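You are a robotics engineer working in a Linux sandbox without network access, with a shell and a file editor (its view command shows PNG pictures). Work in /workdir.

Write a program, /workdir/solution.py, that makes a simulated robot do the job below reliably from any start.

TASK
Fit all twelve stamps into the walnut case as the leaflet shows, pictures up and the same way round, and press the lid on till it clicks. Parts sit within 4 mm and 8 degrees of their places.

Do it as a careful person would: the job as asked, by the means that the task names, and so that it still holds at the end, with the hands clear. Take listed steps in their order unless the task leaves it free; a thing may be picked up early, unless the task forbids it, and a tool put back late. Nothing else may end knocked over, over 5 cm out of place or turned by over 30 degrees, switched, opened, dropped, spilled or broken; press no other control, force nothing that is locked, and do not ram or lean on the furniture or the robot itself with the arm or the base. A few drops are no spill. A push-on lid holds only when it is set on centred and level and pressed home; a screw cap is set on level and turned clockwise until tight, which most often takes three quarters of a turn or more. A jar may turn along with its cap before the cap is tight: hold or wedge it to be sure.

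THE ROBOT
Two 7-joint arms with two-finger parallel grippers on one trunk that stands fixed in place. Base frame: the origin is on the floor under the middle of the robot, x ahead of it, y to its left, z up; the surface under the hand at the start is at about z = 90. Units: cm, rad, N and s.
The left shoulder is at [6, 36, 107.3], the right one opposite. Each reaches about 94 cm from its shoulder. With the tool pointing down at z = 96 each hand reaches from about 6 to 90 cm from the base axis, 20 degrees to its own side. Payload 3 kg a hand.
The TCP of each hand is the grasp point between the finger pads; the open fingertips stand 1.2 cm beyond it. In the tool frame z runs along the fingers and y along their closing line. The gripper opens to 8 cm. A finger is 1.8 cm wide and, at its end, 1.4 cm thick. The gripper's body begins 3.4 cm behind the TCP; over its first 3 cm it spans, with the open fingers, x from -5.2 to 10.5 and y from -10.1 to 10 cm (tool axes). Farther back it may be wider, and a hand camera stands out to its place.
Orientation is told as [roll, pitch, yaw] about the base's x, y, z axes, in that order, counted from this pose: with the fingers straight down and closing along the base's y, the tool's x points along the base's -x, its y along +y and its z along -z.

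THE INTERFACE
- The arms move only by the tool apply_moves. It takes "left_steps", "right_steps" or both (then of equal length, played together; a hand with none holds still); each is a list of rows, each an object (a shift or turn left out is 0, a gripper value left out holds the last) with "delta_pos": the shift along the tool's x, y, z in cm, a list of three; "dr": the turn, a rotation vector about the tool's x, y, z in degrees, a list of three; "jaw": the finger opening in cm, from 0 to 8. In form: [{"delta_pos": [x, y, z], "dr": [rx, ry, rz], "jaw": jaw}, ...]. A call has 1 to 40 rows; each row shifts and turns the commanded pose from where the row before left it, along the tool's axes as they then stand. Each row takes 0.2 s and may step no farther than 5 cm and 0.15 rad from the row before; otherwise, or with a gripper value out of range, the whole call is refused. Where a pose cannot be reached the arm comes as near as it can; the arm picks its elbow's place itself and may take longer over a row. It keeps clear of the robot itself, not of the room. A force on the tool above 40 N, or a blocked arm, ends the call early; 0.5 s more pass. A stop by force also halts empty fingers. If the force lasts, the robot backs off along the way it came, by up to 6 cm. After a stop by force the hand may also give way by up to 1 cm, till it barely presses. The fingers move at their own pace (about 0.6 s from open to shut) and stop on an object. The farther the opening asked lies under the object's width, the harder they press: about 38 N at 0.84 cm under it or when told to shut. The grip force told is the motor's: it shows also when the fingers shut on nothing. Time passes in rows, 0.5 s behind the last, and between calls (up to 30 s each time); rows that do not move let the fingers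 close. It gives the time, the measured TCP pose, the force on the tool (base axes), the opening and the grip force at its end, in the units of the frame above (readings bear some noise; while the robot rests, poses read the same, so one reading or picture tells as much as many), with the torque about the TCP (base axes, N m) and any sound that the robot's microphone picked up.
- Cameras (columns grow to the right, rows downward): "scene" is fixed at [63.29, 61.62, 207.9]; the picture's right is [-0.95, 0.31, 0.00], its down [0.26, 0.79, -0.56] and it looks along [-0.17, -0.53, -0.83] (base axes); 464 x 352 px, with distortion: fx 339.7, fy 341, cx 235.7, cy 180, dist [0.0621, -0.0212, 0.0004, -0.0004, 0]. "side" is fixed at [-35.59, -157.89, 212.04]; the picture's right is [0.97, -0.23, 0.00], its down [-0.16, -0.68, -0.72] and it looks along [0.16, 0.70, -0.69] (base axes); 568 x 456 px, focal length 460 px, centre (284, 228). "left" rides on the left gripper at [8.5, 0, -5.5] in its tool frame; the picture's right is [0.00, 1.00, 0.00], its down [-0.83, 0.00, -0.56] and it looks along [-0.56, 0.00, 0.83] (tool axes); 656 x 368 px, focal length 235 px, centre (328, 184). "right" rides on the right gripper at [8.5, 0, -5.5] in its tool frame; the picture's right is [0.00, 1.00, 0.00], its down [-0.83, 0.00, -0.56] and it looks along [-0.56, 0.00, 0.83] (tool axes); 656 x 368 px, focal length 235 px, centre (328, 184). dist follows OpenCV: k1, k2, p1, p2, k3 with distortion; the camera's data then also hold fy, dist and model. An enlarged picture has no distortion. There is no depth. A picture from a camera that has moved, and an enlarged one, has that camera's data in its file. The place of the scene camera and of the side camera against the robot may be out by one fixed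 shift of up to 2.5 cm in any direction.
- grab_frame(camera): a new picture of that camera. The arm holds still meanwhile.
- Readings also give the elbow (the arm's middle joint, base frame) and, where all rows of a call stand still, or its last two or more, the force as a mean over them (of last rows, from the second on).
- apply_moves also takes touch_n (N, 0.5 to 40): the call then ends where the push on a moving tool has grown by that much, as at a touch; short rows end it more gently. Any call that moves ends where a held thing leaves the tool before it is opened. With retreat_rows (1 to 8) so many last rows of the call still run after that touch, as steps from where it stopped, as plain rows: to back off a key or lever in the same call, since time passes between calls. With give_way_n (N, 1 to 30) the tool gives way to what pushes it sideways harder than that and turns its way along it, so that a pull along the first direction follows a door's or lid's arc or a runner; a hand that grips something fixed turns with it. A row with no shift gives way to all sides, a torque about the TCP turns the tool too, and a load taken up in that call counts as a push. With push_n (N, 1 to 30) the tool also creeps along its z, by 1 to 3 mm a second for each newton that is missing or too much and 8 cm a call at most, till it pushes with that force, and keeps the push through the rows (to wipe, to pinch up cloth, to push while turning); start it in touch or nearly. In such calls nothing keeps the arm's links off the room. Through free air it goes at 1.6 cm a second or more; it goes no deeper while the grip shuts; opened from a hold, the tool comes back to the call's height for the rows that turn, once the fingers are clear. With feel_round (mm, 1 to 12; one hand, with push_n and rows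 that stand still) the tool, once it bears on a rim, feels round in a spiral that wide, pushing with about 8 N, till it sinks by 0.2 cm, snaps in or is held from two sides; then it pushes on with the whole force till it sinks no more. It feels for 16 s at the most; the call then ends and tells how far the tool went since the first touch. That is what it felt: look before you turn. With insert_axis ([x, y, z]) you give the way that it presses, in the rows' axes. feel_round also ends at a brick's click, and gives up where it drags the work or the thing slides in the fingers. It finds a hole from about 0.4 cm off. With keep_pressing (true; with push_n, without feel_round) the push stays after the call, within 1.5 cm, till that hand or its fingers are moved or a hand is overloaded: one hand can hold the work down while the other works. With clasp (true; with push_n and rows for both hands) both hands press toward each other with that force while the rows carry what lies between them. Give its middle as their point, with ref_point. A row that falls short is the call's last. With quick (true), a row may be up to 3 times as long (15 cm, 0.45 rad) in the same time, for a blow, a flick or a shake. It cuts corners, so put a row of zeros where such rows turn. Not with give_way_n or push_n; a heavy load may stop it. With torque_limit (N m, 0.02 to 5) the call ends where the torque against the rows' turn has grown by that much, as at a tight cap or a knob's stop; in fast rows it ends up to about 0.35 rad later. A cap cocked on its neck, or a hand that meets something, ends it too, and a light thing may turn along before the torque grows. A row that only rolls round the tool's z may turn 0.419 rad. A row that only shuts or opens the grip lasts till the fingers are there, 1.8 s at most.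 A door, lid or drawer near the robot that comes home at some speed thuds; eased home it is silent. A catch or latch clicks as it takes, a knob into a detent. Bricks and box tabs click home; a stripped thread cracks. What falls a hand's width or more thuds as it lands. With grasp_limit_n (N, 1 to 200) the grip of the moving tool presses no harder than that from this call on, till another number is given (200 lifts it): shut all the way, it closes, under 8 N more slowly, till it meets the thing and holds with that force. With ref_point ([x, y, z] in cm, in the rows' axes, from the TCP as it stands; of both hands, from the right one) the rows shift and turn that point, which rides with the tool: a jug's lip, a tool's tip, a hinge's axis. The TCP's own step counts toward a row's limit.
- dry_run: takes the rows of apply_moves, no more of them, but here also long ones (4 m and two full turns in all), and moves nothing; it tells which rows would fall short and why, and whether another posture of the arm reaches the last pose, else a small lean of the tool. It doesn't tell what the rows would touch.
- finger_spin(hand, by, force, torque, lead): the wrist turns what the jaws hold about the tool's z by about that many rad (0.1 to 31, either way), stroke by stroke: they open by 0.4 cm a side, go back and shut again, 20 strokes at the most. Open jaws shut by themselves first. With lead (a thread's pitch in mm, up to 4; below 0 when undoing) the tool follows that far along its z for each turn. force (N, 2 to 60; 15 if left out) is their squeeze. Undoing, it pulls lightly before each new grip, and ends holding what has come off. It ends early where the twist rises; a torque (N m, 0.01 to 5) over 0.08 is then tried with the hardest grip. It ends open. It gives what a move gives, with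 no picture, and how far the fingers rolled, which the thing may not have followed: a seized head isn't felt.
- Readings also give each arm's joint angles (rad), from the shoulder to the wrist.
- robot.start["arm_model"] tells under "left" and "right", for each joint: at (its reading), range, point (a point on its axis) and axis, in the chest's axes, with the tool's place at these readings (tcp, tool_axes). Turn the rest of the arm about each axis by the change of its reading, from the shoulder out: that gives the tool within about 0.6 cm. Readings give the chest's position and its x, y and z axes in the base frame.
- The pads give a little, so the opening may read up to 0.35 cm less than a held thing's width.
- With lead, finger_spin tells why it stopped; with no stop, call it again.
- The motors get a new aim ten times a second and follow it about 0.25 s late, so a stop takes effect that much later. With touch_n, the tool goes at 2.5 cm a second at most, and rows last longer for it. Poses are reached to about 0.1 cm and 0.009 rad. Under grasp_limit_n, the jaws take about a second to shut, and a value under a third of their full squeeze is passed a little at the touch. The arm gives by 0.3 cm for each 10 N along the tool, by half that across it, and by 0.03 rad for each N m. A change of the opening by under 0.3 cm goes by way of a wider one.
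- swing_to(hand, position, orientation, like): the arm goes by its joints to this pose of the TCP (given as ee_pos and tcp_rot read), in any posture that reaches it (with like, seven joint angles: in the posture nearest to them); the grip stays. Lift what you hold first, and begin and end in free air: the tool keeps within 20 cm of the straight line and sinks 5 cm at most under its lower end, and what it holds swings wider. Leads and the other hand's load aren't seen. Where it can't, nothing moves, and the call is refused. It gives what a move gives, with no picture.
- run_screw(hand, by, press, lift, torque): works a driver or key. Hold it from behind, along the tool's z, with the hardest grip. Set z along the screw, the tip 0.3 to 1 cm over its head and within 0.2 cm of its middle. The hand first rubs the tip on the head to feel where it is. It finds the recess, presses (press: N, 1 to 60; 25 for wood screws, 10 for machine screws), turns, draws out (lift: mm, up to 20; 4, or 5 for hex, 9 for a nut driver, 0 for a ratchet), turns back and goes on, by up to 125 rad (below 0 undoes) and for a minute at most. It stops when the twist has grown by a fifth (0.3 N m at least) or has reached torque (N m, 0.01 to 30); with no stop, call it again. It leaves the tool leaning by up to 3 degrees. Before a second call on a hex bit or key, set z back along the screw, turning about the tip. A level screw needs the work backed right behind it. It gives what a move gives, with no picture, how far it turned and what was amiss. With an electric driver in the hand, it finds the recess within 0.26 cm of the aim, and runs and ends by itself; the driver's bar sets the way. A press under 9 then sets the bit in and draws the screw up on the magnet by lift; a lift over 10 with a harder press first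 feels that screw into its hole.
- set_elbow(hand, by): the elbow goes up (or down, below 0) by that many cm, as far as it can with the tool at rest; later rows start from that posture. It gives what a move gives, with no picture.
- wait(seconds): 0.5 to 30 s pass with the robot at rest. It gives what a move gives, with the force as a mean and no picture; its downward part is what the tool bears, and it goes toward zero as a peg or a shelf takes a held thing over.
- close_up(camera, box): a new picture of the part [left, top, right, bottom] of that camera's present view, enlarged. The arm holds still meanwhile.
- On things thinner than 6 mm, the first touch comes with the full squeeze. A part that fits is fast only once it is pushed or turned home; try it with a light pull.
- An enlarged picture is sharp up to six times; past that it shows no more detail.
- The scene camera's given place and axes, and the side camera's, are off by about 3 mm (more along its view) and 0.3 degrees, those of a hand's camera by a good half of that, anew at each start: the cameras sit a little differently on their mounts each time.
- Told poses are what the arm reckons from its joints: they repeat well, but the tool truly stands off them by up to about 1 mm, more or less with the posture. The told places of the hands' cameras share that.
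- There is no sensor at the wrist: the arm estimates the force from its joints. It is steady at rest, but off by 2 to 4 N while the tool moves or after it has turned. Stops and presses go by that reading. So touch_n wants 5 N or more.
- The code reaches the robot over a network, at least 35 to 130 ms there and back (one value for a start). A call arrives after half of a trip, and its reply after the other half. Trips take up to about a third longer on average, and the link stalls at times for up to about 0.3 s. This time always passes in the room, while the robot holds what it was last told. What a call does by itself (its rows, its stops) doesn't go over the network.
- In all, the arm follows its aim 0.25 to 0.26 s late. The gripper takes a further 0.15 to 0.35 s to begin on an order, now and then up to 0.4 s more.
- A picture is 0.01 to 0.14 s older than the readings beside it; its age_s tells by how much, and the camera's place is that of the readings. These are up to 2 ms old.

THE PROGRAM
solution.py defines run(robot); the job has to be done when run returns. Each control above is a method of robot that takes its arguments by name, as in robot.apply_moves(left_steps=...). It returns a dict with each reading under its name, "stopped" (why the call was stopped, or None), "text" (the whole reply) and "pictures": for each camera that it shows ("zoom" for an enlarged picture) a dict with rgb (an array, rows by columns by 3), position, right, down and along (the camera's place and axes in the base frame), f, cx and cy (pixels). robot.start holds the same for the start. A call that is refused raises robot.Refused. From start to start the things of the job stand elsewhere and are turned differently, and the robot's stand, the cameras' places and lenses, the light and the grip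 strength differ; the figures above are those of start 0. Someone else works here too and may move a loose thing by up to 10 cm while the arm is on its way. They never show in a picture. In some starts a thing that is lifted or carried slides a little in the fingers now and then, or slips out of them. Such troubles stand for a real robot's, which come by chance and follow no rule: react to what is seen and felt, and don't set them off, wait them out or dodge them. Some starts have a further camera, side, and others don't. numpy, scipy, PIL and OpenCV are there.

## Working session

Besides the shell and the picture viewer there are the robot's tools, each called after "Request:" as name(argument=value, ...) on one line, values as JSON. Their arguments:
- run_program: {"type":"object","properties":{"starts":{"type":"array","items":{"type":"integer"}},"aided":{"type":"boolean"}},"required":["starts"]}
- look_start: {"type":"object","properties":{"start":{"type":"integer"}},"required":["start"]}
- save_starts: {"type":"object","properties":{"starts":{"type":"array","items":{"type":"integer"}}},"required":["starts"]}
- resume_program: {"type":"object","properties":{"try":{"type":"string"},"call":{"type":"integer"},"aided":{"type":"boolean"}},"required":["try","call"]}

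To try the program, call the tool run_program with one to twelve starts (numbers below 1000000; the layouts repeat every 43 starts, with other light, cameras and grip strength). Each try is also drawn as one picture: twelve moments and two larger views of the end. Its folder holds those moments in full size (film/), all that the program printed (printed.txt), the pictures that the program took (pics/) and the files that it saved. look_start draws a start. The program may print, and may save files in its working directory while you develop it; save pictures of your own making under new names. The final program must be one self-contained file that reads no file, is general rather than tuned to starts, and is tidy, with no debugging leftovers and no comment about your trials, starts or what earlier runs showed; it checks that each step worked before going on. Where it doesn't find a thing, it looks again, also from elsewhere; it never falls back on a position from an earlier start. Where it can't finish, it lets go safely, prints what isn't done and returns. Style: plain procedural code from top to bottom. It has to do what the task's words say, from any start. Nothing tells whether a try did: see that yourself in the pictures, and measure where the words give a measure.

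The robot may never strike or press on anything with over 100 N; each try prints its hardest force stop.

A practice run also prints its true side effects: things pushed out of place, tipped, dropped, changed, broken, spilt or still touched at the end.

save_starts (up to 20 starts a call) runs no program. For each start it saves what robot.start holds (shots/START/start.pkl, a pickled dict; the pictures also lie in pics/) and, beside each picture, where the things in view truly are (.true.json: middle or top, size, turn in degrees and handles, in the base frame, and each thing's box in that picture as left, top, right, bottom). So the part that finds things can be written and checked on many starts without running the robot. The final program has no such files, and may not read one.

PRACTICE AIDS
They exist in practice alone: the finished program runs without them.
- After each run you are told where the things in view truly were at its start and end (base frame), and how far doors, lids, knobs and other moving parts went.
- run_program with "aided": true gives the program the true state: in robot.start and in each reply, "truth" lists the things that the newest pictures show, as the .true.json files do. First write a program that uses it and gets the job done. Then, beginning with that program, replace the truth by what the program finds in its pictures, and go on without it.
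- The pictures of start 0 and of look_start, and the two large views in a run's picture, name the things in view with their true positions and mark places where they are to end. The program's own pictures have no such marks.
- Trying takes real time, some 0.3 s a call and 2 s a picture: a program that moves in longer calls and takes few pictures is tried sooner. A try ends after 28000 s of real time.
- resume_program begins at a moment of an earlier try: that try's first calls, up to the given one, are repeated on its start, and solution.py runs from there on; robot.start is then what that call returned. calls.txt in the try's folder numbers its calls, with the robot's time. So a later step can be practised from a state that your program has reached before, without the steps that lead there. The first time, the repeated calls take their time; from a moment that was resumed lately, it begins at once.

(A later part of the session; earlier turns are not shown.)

```bash
cd /workdir/dev; wc -l src/*; cat build.sh; cat src/00_head.py src/10_geom.py
```

```text
  113 src/00_head.py
  101 src/10_geom.py
  151 src/20_models.py
  148 src/30_vision.py
  148 src/40_motion.py
   97 src/50_find.py
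  136 src/60_carry.py
  142 src/70_pack.py
    6 src/80_lid.py
   22 src/90_run.py
 1064 total
#!/bin/bash
# sol.py: all sources with DEV lines; dev build (with recorder) goes to solution.py with "dev", the clean one with "final"
cd /workdir/dev; cat src/*.py > sol.py
grep -v '# DEV$' sol.py > final.py
cat sol.py rec.py > soldev.py
[ "$1" = dev ] && cp soldev.py ../solution.py
[ "$1" = final ] && cp final.py ../solution.py
python3 -m pyflakes final.py 2>/dev/null; python3 -c "import final"
"""Fit the twelve stamps into the walnut case as the leaflet shows, then press the lid on.

Lengths are in cm and angles in rad. A pose is a 4x4 matrix, in the base frame unless
its name says otherwise. A box is a pair of its middle's pose and its half sizes.
"""
from types import SimpleNamespace

import cv2
import numpy as np
from scipy import fft, ndimage
from scipy.spatial.transform import Rotation

# ---------------------------------------------------------------- the stamp set

# The leaflet, in the order of its steps: each stamp's middle in the case and its cell.
# The case's x runs to the right of the pictures and its y toward their tops.
LEAFLET = {
    "house": ((-5, 3), (6, 4)), "leaf": ((5, 4), (6, 2)),
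    "cat": ((6, 1), (4, 4)), "bird": ((0, 3), (4, 4)),
    "tree": ((-7, -2), (2, 6)), "toadstool": ((3, 1), (2, 4)),
    "apple": ((6, -2), (4, 2)), "heart": ((-4, 0), (4, 2)),
    "flower": ((-4, -3), (4, 4)), "star": ((0, 0), (4, 2)),
    "cup": ((1, -3), (6, 4)), "cloud": ((6, -4), (4, 2)),
}
# How far each stamp is nudged from its middle, up to its neighbours, to leave the play to those after it.
SNUG = {
    "house": (-0.08, 0.08), "leaf": (0.08, 0.08), "cat": (0.08, 0.16), "bird": (-0.16, 0.08),
    "tree": (-0.08, 0.06), "toadstool": (0.16, 0.16), "apple": (0.08, 0.24), "heart": (-0.16, 0.16),
    "flower": (-0.16, 0.1), "star": (0.0, 0.16), "cup": (-0.24, 0.1), "cloud": (-0.08, 0.08),
}
COLOURS = {
    "house": (110, 34, 25), "leaf": (45, 72, 33), "cat": (128, 101, 22), "bird": (34, 53, 88),
    "tree": (28, 82, 73), "toadstool": (69, 44, 22), "apple": (76, 74, 67), "heart": (141, 83, 87),
    "flower": (136, 73, 17), "star": (68, 45, 83), "cloud": (29, 28, 25), "cup": (138, 129, 109),
    "cream": (150, 141, 114), "dark": (38, 33, 26), "red": (97, 29, 20), "rose": (138, 91, 80),
    "slate": (69, 64, 53), "sky": (91, 101, 114), "amber": (133, 85, 31), "peach": (147, 112, 73),
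    "sage": (91, 106, 75), "green": (52, 66, 33), "gold": (128, 104, 40), "rubber": (30, 28, 25),
    "walnut": (56, 38, 26), "maple": (126, 102, 64), "felt": (122, 114, 96), "counter": (116, 90, 52),
    "dim maple": (84, 65, 38),
}
LAMPLIGHT = (150, 144, 125)
# The print on each stamp, in tenths of a mm: ellipses (x, y, rx, ry) and polygons.
# Narrow stamps repeat it once in every 2 cm, and all have a bar under it.
PRINTS = {
    "house": [("cream", [-78, 34, 78, 34, 78, -96, -78, -96]),
              ("rose", [0, 125, 104, 27, -104, 27]),
              ("slate", [-52, -4, -13, -4, -13, -44, -52, -44]),
              ("slate", [12, -23, 52, -23, 52, -96, 12, -96])],
    "leaf": [("cream", [-13, 46, -10, 17, -34, -4, -37, 20]),
             ("cream", [75, 71, 78, 42, 54, 22, 51, 46]),
             ("cream", [-12, 5, 18, -1, 31, -27, -2, -17]),
             ("cream", [32, 17, 63, 12, 75, -13, 42, -5]),
             ("sage", [31, 58, 34, 30, 11, 9, 7, 33]),
             ("sage", [-56, -9, -26, -14, -13, -39, -46, -31])],
    "cat": [("red", [-59, 146, -17, 104, -65, 74]), ("red", [59, 146, 17, 104, 65, 74]),
            ("red", [60, -80, 105, -57, 105, -4, 127, -4, 127, -70, 70, -98]),
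            ("dark", [0, -44, 71, 72]), ("dark", [0, 54, 68, 57])],
    "bird": [("sky", [-150, 61, -55, 17, -72, -35, -118, -23]),
             ("cream", [0, -11, 88, 66]), ("cream", [62, 54, 50, 50]),
             ("sky", [-16, -8, 47, 29]), ("amber", [103, 68, 149, 51, 103, 38])],
    "tree": [("cream", [0, 64, 30, 7, -30, 7]), ("cream", [0, 38, 42, -19, -42, -19]),
             ("cream", [0, 13, 53, -45, -53, -45])],
    "toadstool": [("cream", [15, -5, 20, -55, -20, -55, -15, -5]),
                  ("cream", [56, -7, -56, -7, -49, 21, -30, 43, 0, 52, 30, 43, 49, 21])],
    "apple": [("cream", [0, -3, 45, 44]), ("green", [9, 65, 42, 65, 25, 38, 1, 36])],
    "heart": [("cream", [-16, -52, -23, -34, -50, 11, -53, 36, -39, 54, -18, 58, -1, 48,
                         7, 31, 21, 42, 46, 42, 63, 15, 48, -12, -1, -41])],
    "flower": [("cream", [-50, 66, 56, 56]), ("cream", [33, 78, 56, 56]), ("cream", [69, 3, 56, 56]),
               ("cream", [11, -54, 56, 56]), ("cream", [-64, -17, 56, 56]), ("peach", [0, 15, 31, 31])],
    "star": [("cream", [-11, 71, 15, 35, 58, 37, 32, 2, 46, -38, 5, -24, -30, -52, -27, -8,
                        -64, 17, -23, 29])],
    "cloud": [("cream", [0, 13, 36, 33]), ("cream", [-35, -3, 26, 24]),
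              ("cream", [35, -3, 26, 24]), ("cream", [0, -10, 22, 21])],
    "cup": [("dark", [78, 2, 41, 39]), ("cup", [78, 2, 30, 29]),
            ("dark", [-78, 58, 78, 58, 54, -65, -54, -65]),
            ("red", [0, 60, 78, 21]), ("slate", [0, -73, 103, 16])],
}
STAMP_HEIGHT, STAMP_PLAY = 2.6, 0.08

CASE_HALF, INSIDE_HALF = np.array([8.8, 5.8]), np.array([8.04, 5.04])
FLOOR_HEIGHT, SHOULDER_HEIGHT, RIM_HEIGHT = 0.58, 1.36, 2.0
# The edges that run round the case: how far out from the inside, how high, the way across
# (outward, upward), the two colours, and the outward slopes of view that show the edge.
CASE_RINGS = [(-0.01, 0.58, (1, 1), "felt", "walnut", (-9, -0.15)),
              (0.01, 1.36, (0, 1), "walnut", "dim maple", (-9, -0.3)),
              (0.02, 1.96, (1, 1), "dim maple", "maple", (-9, -0.3)),
              (0.02, 1.96, (1, 0), "felt", "maple", (0.05, 9)),
              (0.36, 1.93, (1, 0), "maple", "walnut", (-0.45, 0.15)),
              (0.35, 1.96, (1, 0), "maple", "dim maple", (0.15, 9)),
              (0.36, 1.37, (1, -1), "dim maple", "walnut", (0.15, 9)),
              (0.78, 1.30, (1, 1), "walnut", "counter", (-0.45, 0.0))]
LID_HEIGHT, KNOB_HEIGHT, KNOB_RADIUS = 2.3, 2.0, 1.1
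# The lid's gold sprigs are the leaf's print: each one's place and its size and turn, as complex numbers.
LID_SPRIGS = [(-6.32 + 2.98j, 1.48 + 0.03j), (-3.46 + 2.76j, -1.70 - 0.51j), (-3.96 - 0.24j, -0.12 + 1.71j),
              (-6.08 + 0.06j, 1.25 - 0.41j), (-6.38 - 2.84j, -0.60 - 1.21j), (-3.45 - 2.99j, -1.40 + 0.60j)]
LEAFLET_HALF_WIDTH, LEAFLET_LENGTH, LEAFLET_SLOPE = 21.0, 33.0, 0.94

# ---------------------------------------------------------------- the robot

COUNTER_Z = 90.0
UP = np.array([0.0, 0.0, 1.0])
SIDE = {"left": 1, "right": -1}
SHOULDER, ARM_LENGTH, WRIST_OFFSET, HAND_LENGTH = np.array([6, 36, 107.3]), 71.9, 8.8, 20.7
FINGERS_DOWN = np.diag([-1.0, 1.0, -1.0])
CAMERA_MOUNT = np.array([[0, -0.8277, -0.5611, 8.5], [1, 0, 0, 0], [0, -0.5611, 0.8277, -5.4], [0, 0, 0, 1]])
CAMERA_DOWN = 0.595  # the hand's lean at which its camera looks straight down
# The outline of an open finger's black tip, in tenths of a mm on a plane before the hand's camera.
TIP_OUTLINE, TIP_DEPTH = [381, 266, 486, 264, 555, 389, 488, 505, 401, 501, 382, 413, 366, 394, 356, 344], 9.5


# How unsure a pose is, along and about its axes: of a thing that lies flat, and of one that may not.
LYING, ASKEW = np.array([0.5, 0.5, 0.08, 0.004, 0.004, 0.15]), np.array([0.5, 0.5, 0.6, 0.2, 0.2, 0.15])
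CARRY_Z = COUNTER_Z + 5.0

# ---------------------------------------------------------------- geometry

def make_pose(position, rotation=None):
    pose = np.eye(4)
    pose[:3, 3] = position
    if rotation is not None:
        pose[:3, :3] = rotation
    return pose


def level_pose(position, yaw):
    c, s = np.cos(yaw), np.sin(yaw)
    return make_pose(position, [[c, -s, 0], [s, c, 0], [0, 0, 1]])


def nudge(change):
    """The pose for a shift and a rotation vector, six numbers in all."""
    return make_pose(change[:3], Rotation.from_rotvec(change[3:]).as_matrix())


def shifted(pose, by):
    return make_pose(by) @ pose


def raised(pose, by):
    return shifted(pose, (0, 0, by))


def inverse(pose):
    return make_pose(-pose[:3, :3].T @ pose[:3, 3], pose[:3, :3].T)


def carry(pose, points):
    return np.asarray(points, float) @ pose[:3, :3].T + pose[:3, 3]


def yaw_of(pose):
    return np.arctan2(-pose[0, 1], pose[1, 1])


def levelled(pose):
    return level_pose(pose[:3, 3], yaw_of(pose))


def tilt_of(pose):
    return np.arccos(np.clip(pose[2, 2], -1, 1))


def turn_of(pose):
    return Rotation.from_matrix(pose[:3, :3]).magnitude()


def wrap(angle, period=2 * np.pi):
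    return (angle + period / 2) % period - period / 2


def unit(vectors):
    return vectors / (np.linalg.norm(vectors, axis=-1, keepdims=True) + 1e-12)


def grid(*axes):
    """All combinations of the axes' values, one to a row."""
    return np.stack(np.meshgrid(*axes, indexing="ij"), -1).reshape(-1, len(axes)).astype(float)


def make_box(pose, low, high):
    low, high = np.array(low, float), np.array(high, float)
    return pose @ make_pose((low + high) / 2), abs(high - low) / 2


def carry_boxes(pose, boxes):
    return [(pose @ middle, half) for middle, half in boxes]


def swollen(boxes, margin):
    return [(pose, half + margin) for pose, half in boxes]


def clearance(boxes, others):
    """The least gap between two sets of boxes; below 0 where they overlap."""
    (a, a_half), (b, b_half) = [map(np.array, zip(*group)) for group in (boxes, others)]
    own, their = np.broadcast_arrays(a[:, None, :3, :3].swapaxes(2, 3), b[None, :, :3, :3].swapaxes(2, 3))
    crossed = np.cross(own[:, :, :, None], their[:, :, None]).reshape(len(a), len(b), 9, 3)
    axes = np.concatenate([own, their, unit(crossed + 1e-6)], 2).swapaxes(2, 3)
    apart = abs((a[:, None, None, :3, 3] - b[None, :, None, :3, 3]) @ axes)
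    widths = a_half[:, None, None] @ abs(own @ axes) + b_half[None, :, None] @ abs(their @ axes)
    return (apart - widths).max(3).min()


def hidden(eye, points, boxes):
    """Which points have a box between them and the eye."""
    blocked = np.zeros(len(points), bool)
    for pose, half in boxes:
        start = carry(inverse(pose), eye)
        way = (points - eye) @ pose[:3, :3] + 1e-9
        a, b = (-half - start) / way, (half - start) / way
        enter, leave = np.minimum(a, b).max(1), np.maximum(a, b).min(1)
        blocked |= (enter < leave) & (enter < 0.995) & (leave > 0)
    return blocked
```

```bash
cd /workdir/dev; cat src/20_models.py src/30_vision.py
```

```text
# ---------------------------------------------------------------- models of the things
# A model has colour edges and the solid boxes that may hide them. Each edge is seven triples:
# a point, the directions along and across the edge, two directions from both of which it
# shows, and the colours behind and ahead of it.

def polygon(numbers):
    values = np.array(numbers, float) / 100
    if len(values) > 4:
        return values.reshape(-1, 2)
    angles = np.linspace(0, 2 * np.pi, 40, endpoint=False)
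    return values[:2] + np.c_[np.cos(angles), np.sin(angles)] * values[2:]


def rectangle(half):
    return np.array([[1, 1], [-1, 1], [-1, -1], [1, -1]]) * np.asarray(half, float)


def walk(corners, z, spacing):
    """Evenly spaced points round a level polygon, its direction and its right-hand normal at each."""
    corners = np.c_[corners, np.full(len(corners), z)]
    legs = np.roll(corners, -1, 0) - corners
    ends = np.r_[0, np.cumsum(np.linalg.norm(legs, axis=1))]
    marks = np.arange(spacing / 2, ends[-1], spacing)
    leg = np.searchsorted(ends, marks) - 1
    along = unit(legs)[leg]
    return corners[leg] + along * (marks - ends[leg])[:, None], along, np.cross(along, UP)


def stack_edges(*parts):
    return np.stack(np.broadcast_arrays(*parts), 1).astype(float)


def paint(shapes, half, ground):
    """A face's picture, with 100 pixels to the cm."""
    size = np.round(200 * half).astype(int) + 1
    face = np.full((size[1], size[0], 3), COLOURS[ground], np.uint8)
    for colour, corners in shapes:
        cv2.fillPoly(face, [np.round((corners + half) * 100).astype(np.int32)], COLOURS[colour])
    return face


def printed_edges(shapes, half, ground, spacing):
    face, edges = paint(shapes, half, ground), []
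    for _, corners in shapes:
        points, along, across = walk(corners, 0, spacing)
        sides = [face[tuple(np.round(((points + d * across)[:, :2] + half) * 100).astype(int).T[::-1])]
                 for d in (-0.025, 0.025)]
        clear = np.linalg.norm(tone(sides[0]) - tone(sides[1]), axis=1) > 0.45
        edges.append(stack_edges(points, along, across, UP, UP, *sides)[clear])
    return np.vstack(edges)


def make_template(shapes, half, face_z, origin_z, yaws):
    """What a search looks for: a face at its height over the counter, turned between two yaws."""
    face = cv2.resize(paint(shapes, half + 2, "counter"), None, fx=0.1, fy=0.1, interpolation=cv2.INTER_AREA)
    return {"looks": looks(cv2.GaussianBlur(face, (0, 0), 1.2), 0.1, COLOURS["cream"]), "half": half,
            "face_z": face_z, "origin_z": origin_z, "yaws": np.arange(*yaws, 0.5 / np.linalg.norm(half))}


def stamp_half(name):
    return (np.array(LEAFLET[name][1]) - STAMP_PLAY) / 2


def stamp_model(name):
    """A stamp, with the origin in the middle of its top."""
    half = stamp_half(name)
    count = max(LEAFLET[name][1]) // 2 if min(half) < 1 else 1
    stride = 2 * half / count * (half == half.max())
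    bar = rectangle((0.8 * half[0], 0.09)) + (0, 0.2 - half[1])
    shapes = [("dark" if name in ("cat", "cup") else "cream", bar)]
    for k in np.arange(count) - (count - 1) / 2:
        shapes += [(colour, polygon(numbers) + k * stride) for colour, numbers in PRINTS[name]]
    return {"edges": printed_edges(shapes, half, name, 0.09), "solids": [],
            "template": make_template([(name, rectangle(half + 0.2)), *shapes], half - 0.1,
                                      STAMP_HEIGHT, STAMP_HEIGHT, (-np.pi, np.pi))}


def lid_model():
    """The lid, with the origin in the middle of its top, under the knob."""
    leaves = [polygon(numbers) @ (1, 1j) for _, numbers in PRINTS["leaf"]]
    leaves = [side * (place + leaf * turn) for place, turn in LID_SPRIGS for side in (1, -1) for leaf in leaves]
    shapes = [("gold", np.c_[leaf.real, leaf.imag]) for leaf in leaves]
    return {"edges": printed_edges(shapes, CASE_HALF, "walnut", 0.2), "solids": shape_of("lid")[1:],
            "template": make_template([("walnut", rectangle(CASE_HALF)), *shapes], CASE_HALF + 0.4,
                                      LID_HEIGHT, LID_HEIGHT, (-np.pi, 0))}


def case_model():
    """The empty case, with the origin in the middle of its underside."""
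    edges = []
    for beyond, z, (outward, upward), behind, ahead, (least, most) in CASE_RINGS:
        points, along, out = walk(rectangle(INSIDE_HALF + beyond), z, 0.3)
        ring = stack_edges(points, along, out * outward + UP * upward, out - least * UP, most * UP - out,
                           COLOURS[behind], COLOURS[ahead])
        edges.append(ring[(abs(points[:, :2]) < INSIDE_HALF - 0.5).any(1)])
    shapes = [("walnut", rectangle(CASE_HALF)), ("felt", rectangle(INSIDE_HALF - 0.15))]
    return {"edges": np.vstack(edges), "solids": swollen(shape_of("case")[1:], -0.37),
            "template": make_template(shapes, CASE_HALF + 0.8, 0.7, 0, (-np.pi, 0))}


def leaflet_model():
    """The leaflet's white lower margin, with the origin in the middle of the edge that it stands on."""
    margin = [("felt", rectangle((LEAFLET_HALF_WIDTH, 2)) + (0, 2))]
    return {"template": make_template(margin, np.array([LEAFLET_HALF_WIDTH + 3, 2]), 0, 0, (-2.1, -1.05))}


def fingertip_model():
    """Both open fingertips, in the camera's frame."""
    edges = []
    for side in (1, -1):
        points, along, across = walk(polygon(TIP_OUTLINE) * (side, 1), TIP_DEPTH, 0.08)
        edges.append(stack_edges(points, along, side * across, -UP, -UP, COLOURS["rubber"], (100, 88, 66)))
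    return {"edges": np.vstack(edges), "solids": []}


def shape_of(name):
    """The boxes that a thing fills, in its own frame."""
    if name == "leaflet":
        slope = nudge([0, 0, 0, LEAFLET_SLOPE, 0, 0])
        return [make_box(slope, (-LEAFLET_HALF_WIDTH - 1, -1, -20), (LEAFLET_HALF_WIDTH + 1, LEAFLET_LENGTH, 0.6))]
    if name == "lid":
        parts = [((*-CASE_HALF, -LID_HEIGHT), (*CASE_HALF, 0)),
                 ((-KNOB_RADIUS, -KNOB_RADIUS, 0), (KNOB_RADIUS, KNOB_RADIUS, KNOB_HEIGHT))]
    elif name == "case":
        (x, y), (inner_x, inner_y) = CASE_HALF, INSIDE_HALF
        parts = [((-x, -y, 0), (x, y, FLOOR_HEIGHT))]
        parts += [((side * inner_x, -y, 0), (side * x, y, RIM_HEIGHT)) for side in (1, -1)]
        parts += [((-x, side * inner_y, 0), (x, side * y, RIM_HEIGHT)) for side in (1, -1)]
    else:
        parts = [((*-stamp_half(name), -STAMP_HEIGHT), (*stamp_half(name), 0))]
    return [make_box(np.eye(4), low, high) for low, high in parts]


COUNTER = make_box(np.eye(4), (40, -120, 80), (120, 80, COUNTER_Z))


def finger_boxes(hand_pose, opening, margin=0.0):
    boxes = []
    for side in (-1, 1):
        for x, inner, outer, top, tip in ((0.92, 0.0, 1.45, -0.9, 1.25), (1.1, 0.6, 2.7, -4.6, -0.7)):
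            boxes.append(make_box(hand_pose, (-x - margin, side * (opening / 2 + inner - margin), top),
                                  (x + margin, side * (opening / 2 + outer + margin), tip + margin)))
    return boxes


def hand_boxes(hand_pose, opening):
    """The fingers, the gripper's body and the camera on its stalk."""
    return [*finger_boxes(hand_pose, opening), make_box(hand_pose, (-3.2, -10.3, -11), (3.2, 10.3, -3.6)),
            make_box(hand_pose, (-5.2, -5.2, -25), (5.2, 5.2, -6)), make_box(hand_pose, (0, -2, -9), (11, 2, -3.9))]

# ---------------------------------------------------------------- measuring in pictures

def tone(rgb):
    """Colours on a log scale, where a shadow only adds a constant."""
    return np.log(np.asarray(rgb, np.float32) + 8)


def make_view(picture, mount, opening):
    """A hand camera's picture with the camera's and the hand's pose."""
    axes = np.c_[picture["right"], picture["down"], picture["along"]]
    told = make_pose(picture["position"], Rotation.from_matrix(axes).as_matrix())
    hand = told @ inverse(CAMERA_MOUNT)
    return {"rgb": np.asarray(picture["rgb"], np.float32), "camera": hand @ mount, "hand": hand,
            "f": picture["f"], "centre": np.array([picture["cx"], picture["cy"]]) - 0.5,
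            "blinds": finger_boxes(hand, opening, 0.12)}


def project(view, points):
    local = carry(inverse(view["camera"]), points)
    return view["centre"] + view["f"] * local[..., :2] / np.maximum(local[..., 2:], 0.5)


def in_frame(view, pixels, border=3):
    return ((pixels > border) & (pixels < np.array(view["rgb"].shape[1::-1]) - 1 - border)).all(-1)


def in_sight(view, points, boxes=()):
    return in_frame(view, project(view, points)) & ~hidden(view["camera"][:3, 3], points, [*view["blinds"], *boxes])


def sample(image, pixels):
    return cv2.remap(image, pixels.astype(np.float32), None, cv2.INTER_LINEAR, borderMode=cv2.BORDER_REPLICATE)


def match_edges(view, model, pose, reach, boxes):
    """Seek each visible edge of the model up to `reach` to either side of where the pose puts it.

    Gives the number of visible edges and, for those found, rows of the model's point, the
    picture's normal, the found pixel and the pixels to a cm.
    """
    edges = model["edges"]
    points = carry(pose, edges[:, 0])
    to_eye = carry(inverse(pose), view["camera"][:3, 3]) - edges[:, :1]
    keep = ((edges[:, 3:5] * to_eye).sum(2) > 0).all(1)
    keep &= in_sight(view, points, [*boxes, *carry_boxes(pose, model["solids"])])
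    edges, points = edges[keep], points[keep]
    if len(edges) < 4:
        return 0, np.zeros((0, 8))
    pixels = project(view, points)
    along, across = [project(view, points + 0.05 * edges[:, k] @ pose[:3, :3].T) - pixels for k in (1, 2)]
    along = unit(along)
    normal = along[:, ::-1] * (1, -1)
    normal *= np.sign((normal * across).sum(1, keepdims=True))
    zoom = view["f"] / carry(inverse(view["camera"]), points)[:, 2]
    span = np.maximum(reach * zoom, 1.6)
    steps = np.arange(-np.ceil(span.max()) - 5, np.ceil(span.max()) + 5.1, 0.5)
    line = pixels[:, None] + steps[:, None] * normal[:, None]
    profile = sum(sample(view["rgb"], line + k * along[:, None]) for k in (-0.8, 0, 0.8)) / 3

    # The likeliest place is where the colour changes in the way that the model says.
    expected = tone(edges[:, 6]) - tone(edges[:, 5])
    shades = tone(profile)
    change = np.roll(shades, -3, 1) - np.roll(shades, 3, 1)
    agreement = (change * unit(expected)[:, None]).sum(2)
    stray = np.linalg.norm(change - agreement[..., None] * unit(expected)[:, None], axis=2)
    score = (agreement - 0.7 * stray) / np.linalg.norm(expected, axis=1, keepdims=True)
    score *= np.where(abs(steps) <= span[:, None], 1 - 0.3 * (steps / span[:, None]) ** 2, 0)
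    best = steps[score.argmax(1)]

    # The exact place is the middle of the slope there.
    contrast = (profile * unit(edges[:, 6] - edges[:, 5])[:, None]).sum(2)
    slope = np.maximum(np.gradient(contrast, axis=1), 0) ** 2 + 1e-9
    for _ in range(4):
        weight = slope * np.exp(-0.5 * ((steps - best[:, None]) / 1.1) ** 2)
        best = (weight * steps).sum(1) / weight.sum(1)
    found = score.max(1) > 0.16
    return len(edges), np.c_[edges[:, 0], normal, pixels + best[:, None] * normal, zoom][found]


def edge_misfits(view, matches, pose):
    """How far found edges lie from the model's (cm), and how a nudge of the pose changes that."""
    to_camera = inverse(view["camera"]) @ pose
    local = carry(to_camera, matches[:, :3])
    normal, ray = matches[:, 3:5], local[:, :2] / local[:, 2:]
    misfit = ((matches[:, 5:7] - view["centre"] - view["f"] * ray) * normal).sum(1) / matches[:, 7]
    pull = np.c_[normal, -(normal * ray).sum(1)] @ to_camera[:3, :3]
    return misfit, np.c_[pull, np.cross(matches[:, :3], pull)]


def fit(views, model, guess, doubt, reach=0.3, boxes=()):
    """Refine a pose by the model's edges. `doubt` is how unsure the guess is, along and about its axes.

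    Gives the pose, the share of visible edges that agree, the share that is visible, and how
    unsure the pose still is.
    """
    pose, prior = guess, np.diag(1 / np.square(doubt))
    reaches = [r for r in (1.0, 0.6, 0.4, 0.25, 0.15) if r < reach]
    for reach in [reach, *reaches, 0.09, 0.06]:
        counts, matches = zip(*[match_edges(view, model, pose, reach, boxes) for view in views])
        noise = 0.012 + 0.3 / np.vstack(matches)[:, 7]
        if len(noise) < 12:
            return {"pose": guess, "match": 0.0, "seen": max(counts) / len(model["edges"]), "doubt": doubt}
        for slack in reach * np.array([0.6, 0.4, 0.25, 0.15]):
            misfit, pull = map(np.concatenate, zip(*[edge_misfits(v, m, pose) for v, m in zip(views, matches)]))
            weight = 1 / (1 + (misfit / np.maximum(slack, 2 * noise)) ** 2) ** 2 / (1.5 * noise) ** 2
            back = inverse(pose) @ guess
            back = np.r_[back[:3, 3], Rotation.from_matrix(back[:3, :3]).as_rotvec()]
            spread = np.linalg.inv(pull.T @ (pull * weight[:, None]) + prior)
            pose = pose @ nudge(spread @ (pull.T @ (weight * misfit) + prior @ back))
    return {"pose": pose, "match": (abs(misfit) < 2.2 * noise).sum() / sum(counts),
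            "seen": max(counts) / len(model["edges"]), "doubt": np.sqrt(np.diag(spread))}


def looks(rgb, pitch, white):
    """A top view in terms that light and shadow change little: its tint plus its detail."""
    shades = tone(rgb) - tone(white)
    grey = shades.mean(2)
    detail = grey - cv2.GaussianBlur(grey, (0, 0), 0.6 / pitch)
    detail /= np.sqrt(cv2.GaussianBlur(detail ** 2, (0, 0), 0.6 / pitch) + 0.08 ** 2)
    tint = shades - grey[..., None]
    return 1.3 * tint / np.sqrt((tint ** 2).sum(2, keepdims=True) + 0.3 ** 2) + 0.58 * detail[..., None]


def search(view, template, middle, reach, base_z=COUNTER_Z):
    """The level poses within `reach` of a place at which a template matches best, with their scores."""
    pitch = 0.22
    radius = int(np.linalg.norm(template["half"]) / pitch) + 1
    size = fft.next_fast_len(2 * (int(reach / pitch) + radius), True)
    marks = (np.arange(size) - size / 2) * pitch
    points = grid(middle[0] + marks, middle[1] + marks, [base_z + template["face_z"]]).reshape(size, size, 3)
    image = looks(sample(view["rgb"], project(view, points)), pitch, LAMPLIGHT).transpose(2, 0, 1)
    spectra = fft.rfft2(np.vstack([image, (image ** 2).sum(0, keepdims=True)]))
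    marks = np.arange(radius, -radius - 1, -1) * pitch
    offsets = grid(marks, marks).reshape(len(marks), len(marks), 2)
    scores = []
    for yaw in template["yaws"]:
        local = offsets @ level_pose(0, yaw)[:2, :2]
        mask = (abs(local) < template["half"]).all(2)
        face = sample(template["looks"], (local + template["half"] + 2) * 10 - 0.5).transpose(2, 0, 1) * mask
        products = spectra * fft.rfft2(np.vstack([face, mask[None]]), (size, size))
        shared, whole = fft.irfft2([products[:3].sum(0), products[3]], (size, size))[:, 2 * radius:, 2 * radius:]
        scores.append(2 * shared / (whole + (face ** 2).sum()))
    best, turn = np.max(scores, 0), np.argmax(scores, 0)
    points = points[radius:-radius, radius:-radius]
    peaks = (best == ndimage.maximum_filter(best, 5)) & in_frame(view, project(view, points))
    return [(best[i, j], level_pose((*points[i, j, :2], base_z + template["origin_z"]), template["yaws"][turn[i, j]]))
            for i, j in np.argwhere(peaks)[np.argsort(-best[peaks])[:6]]]
```

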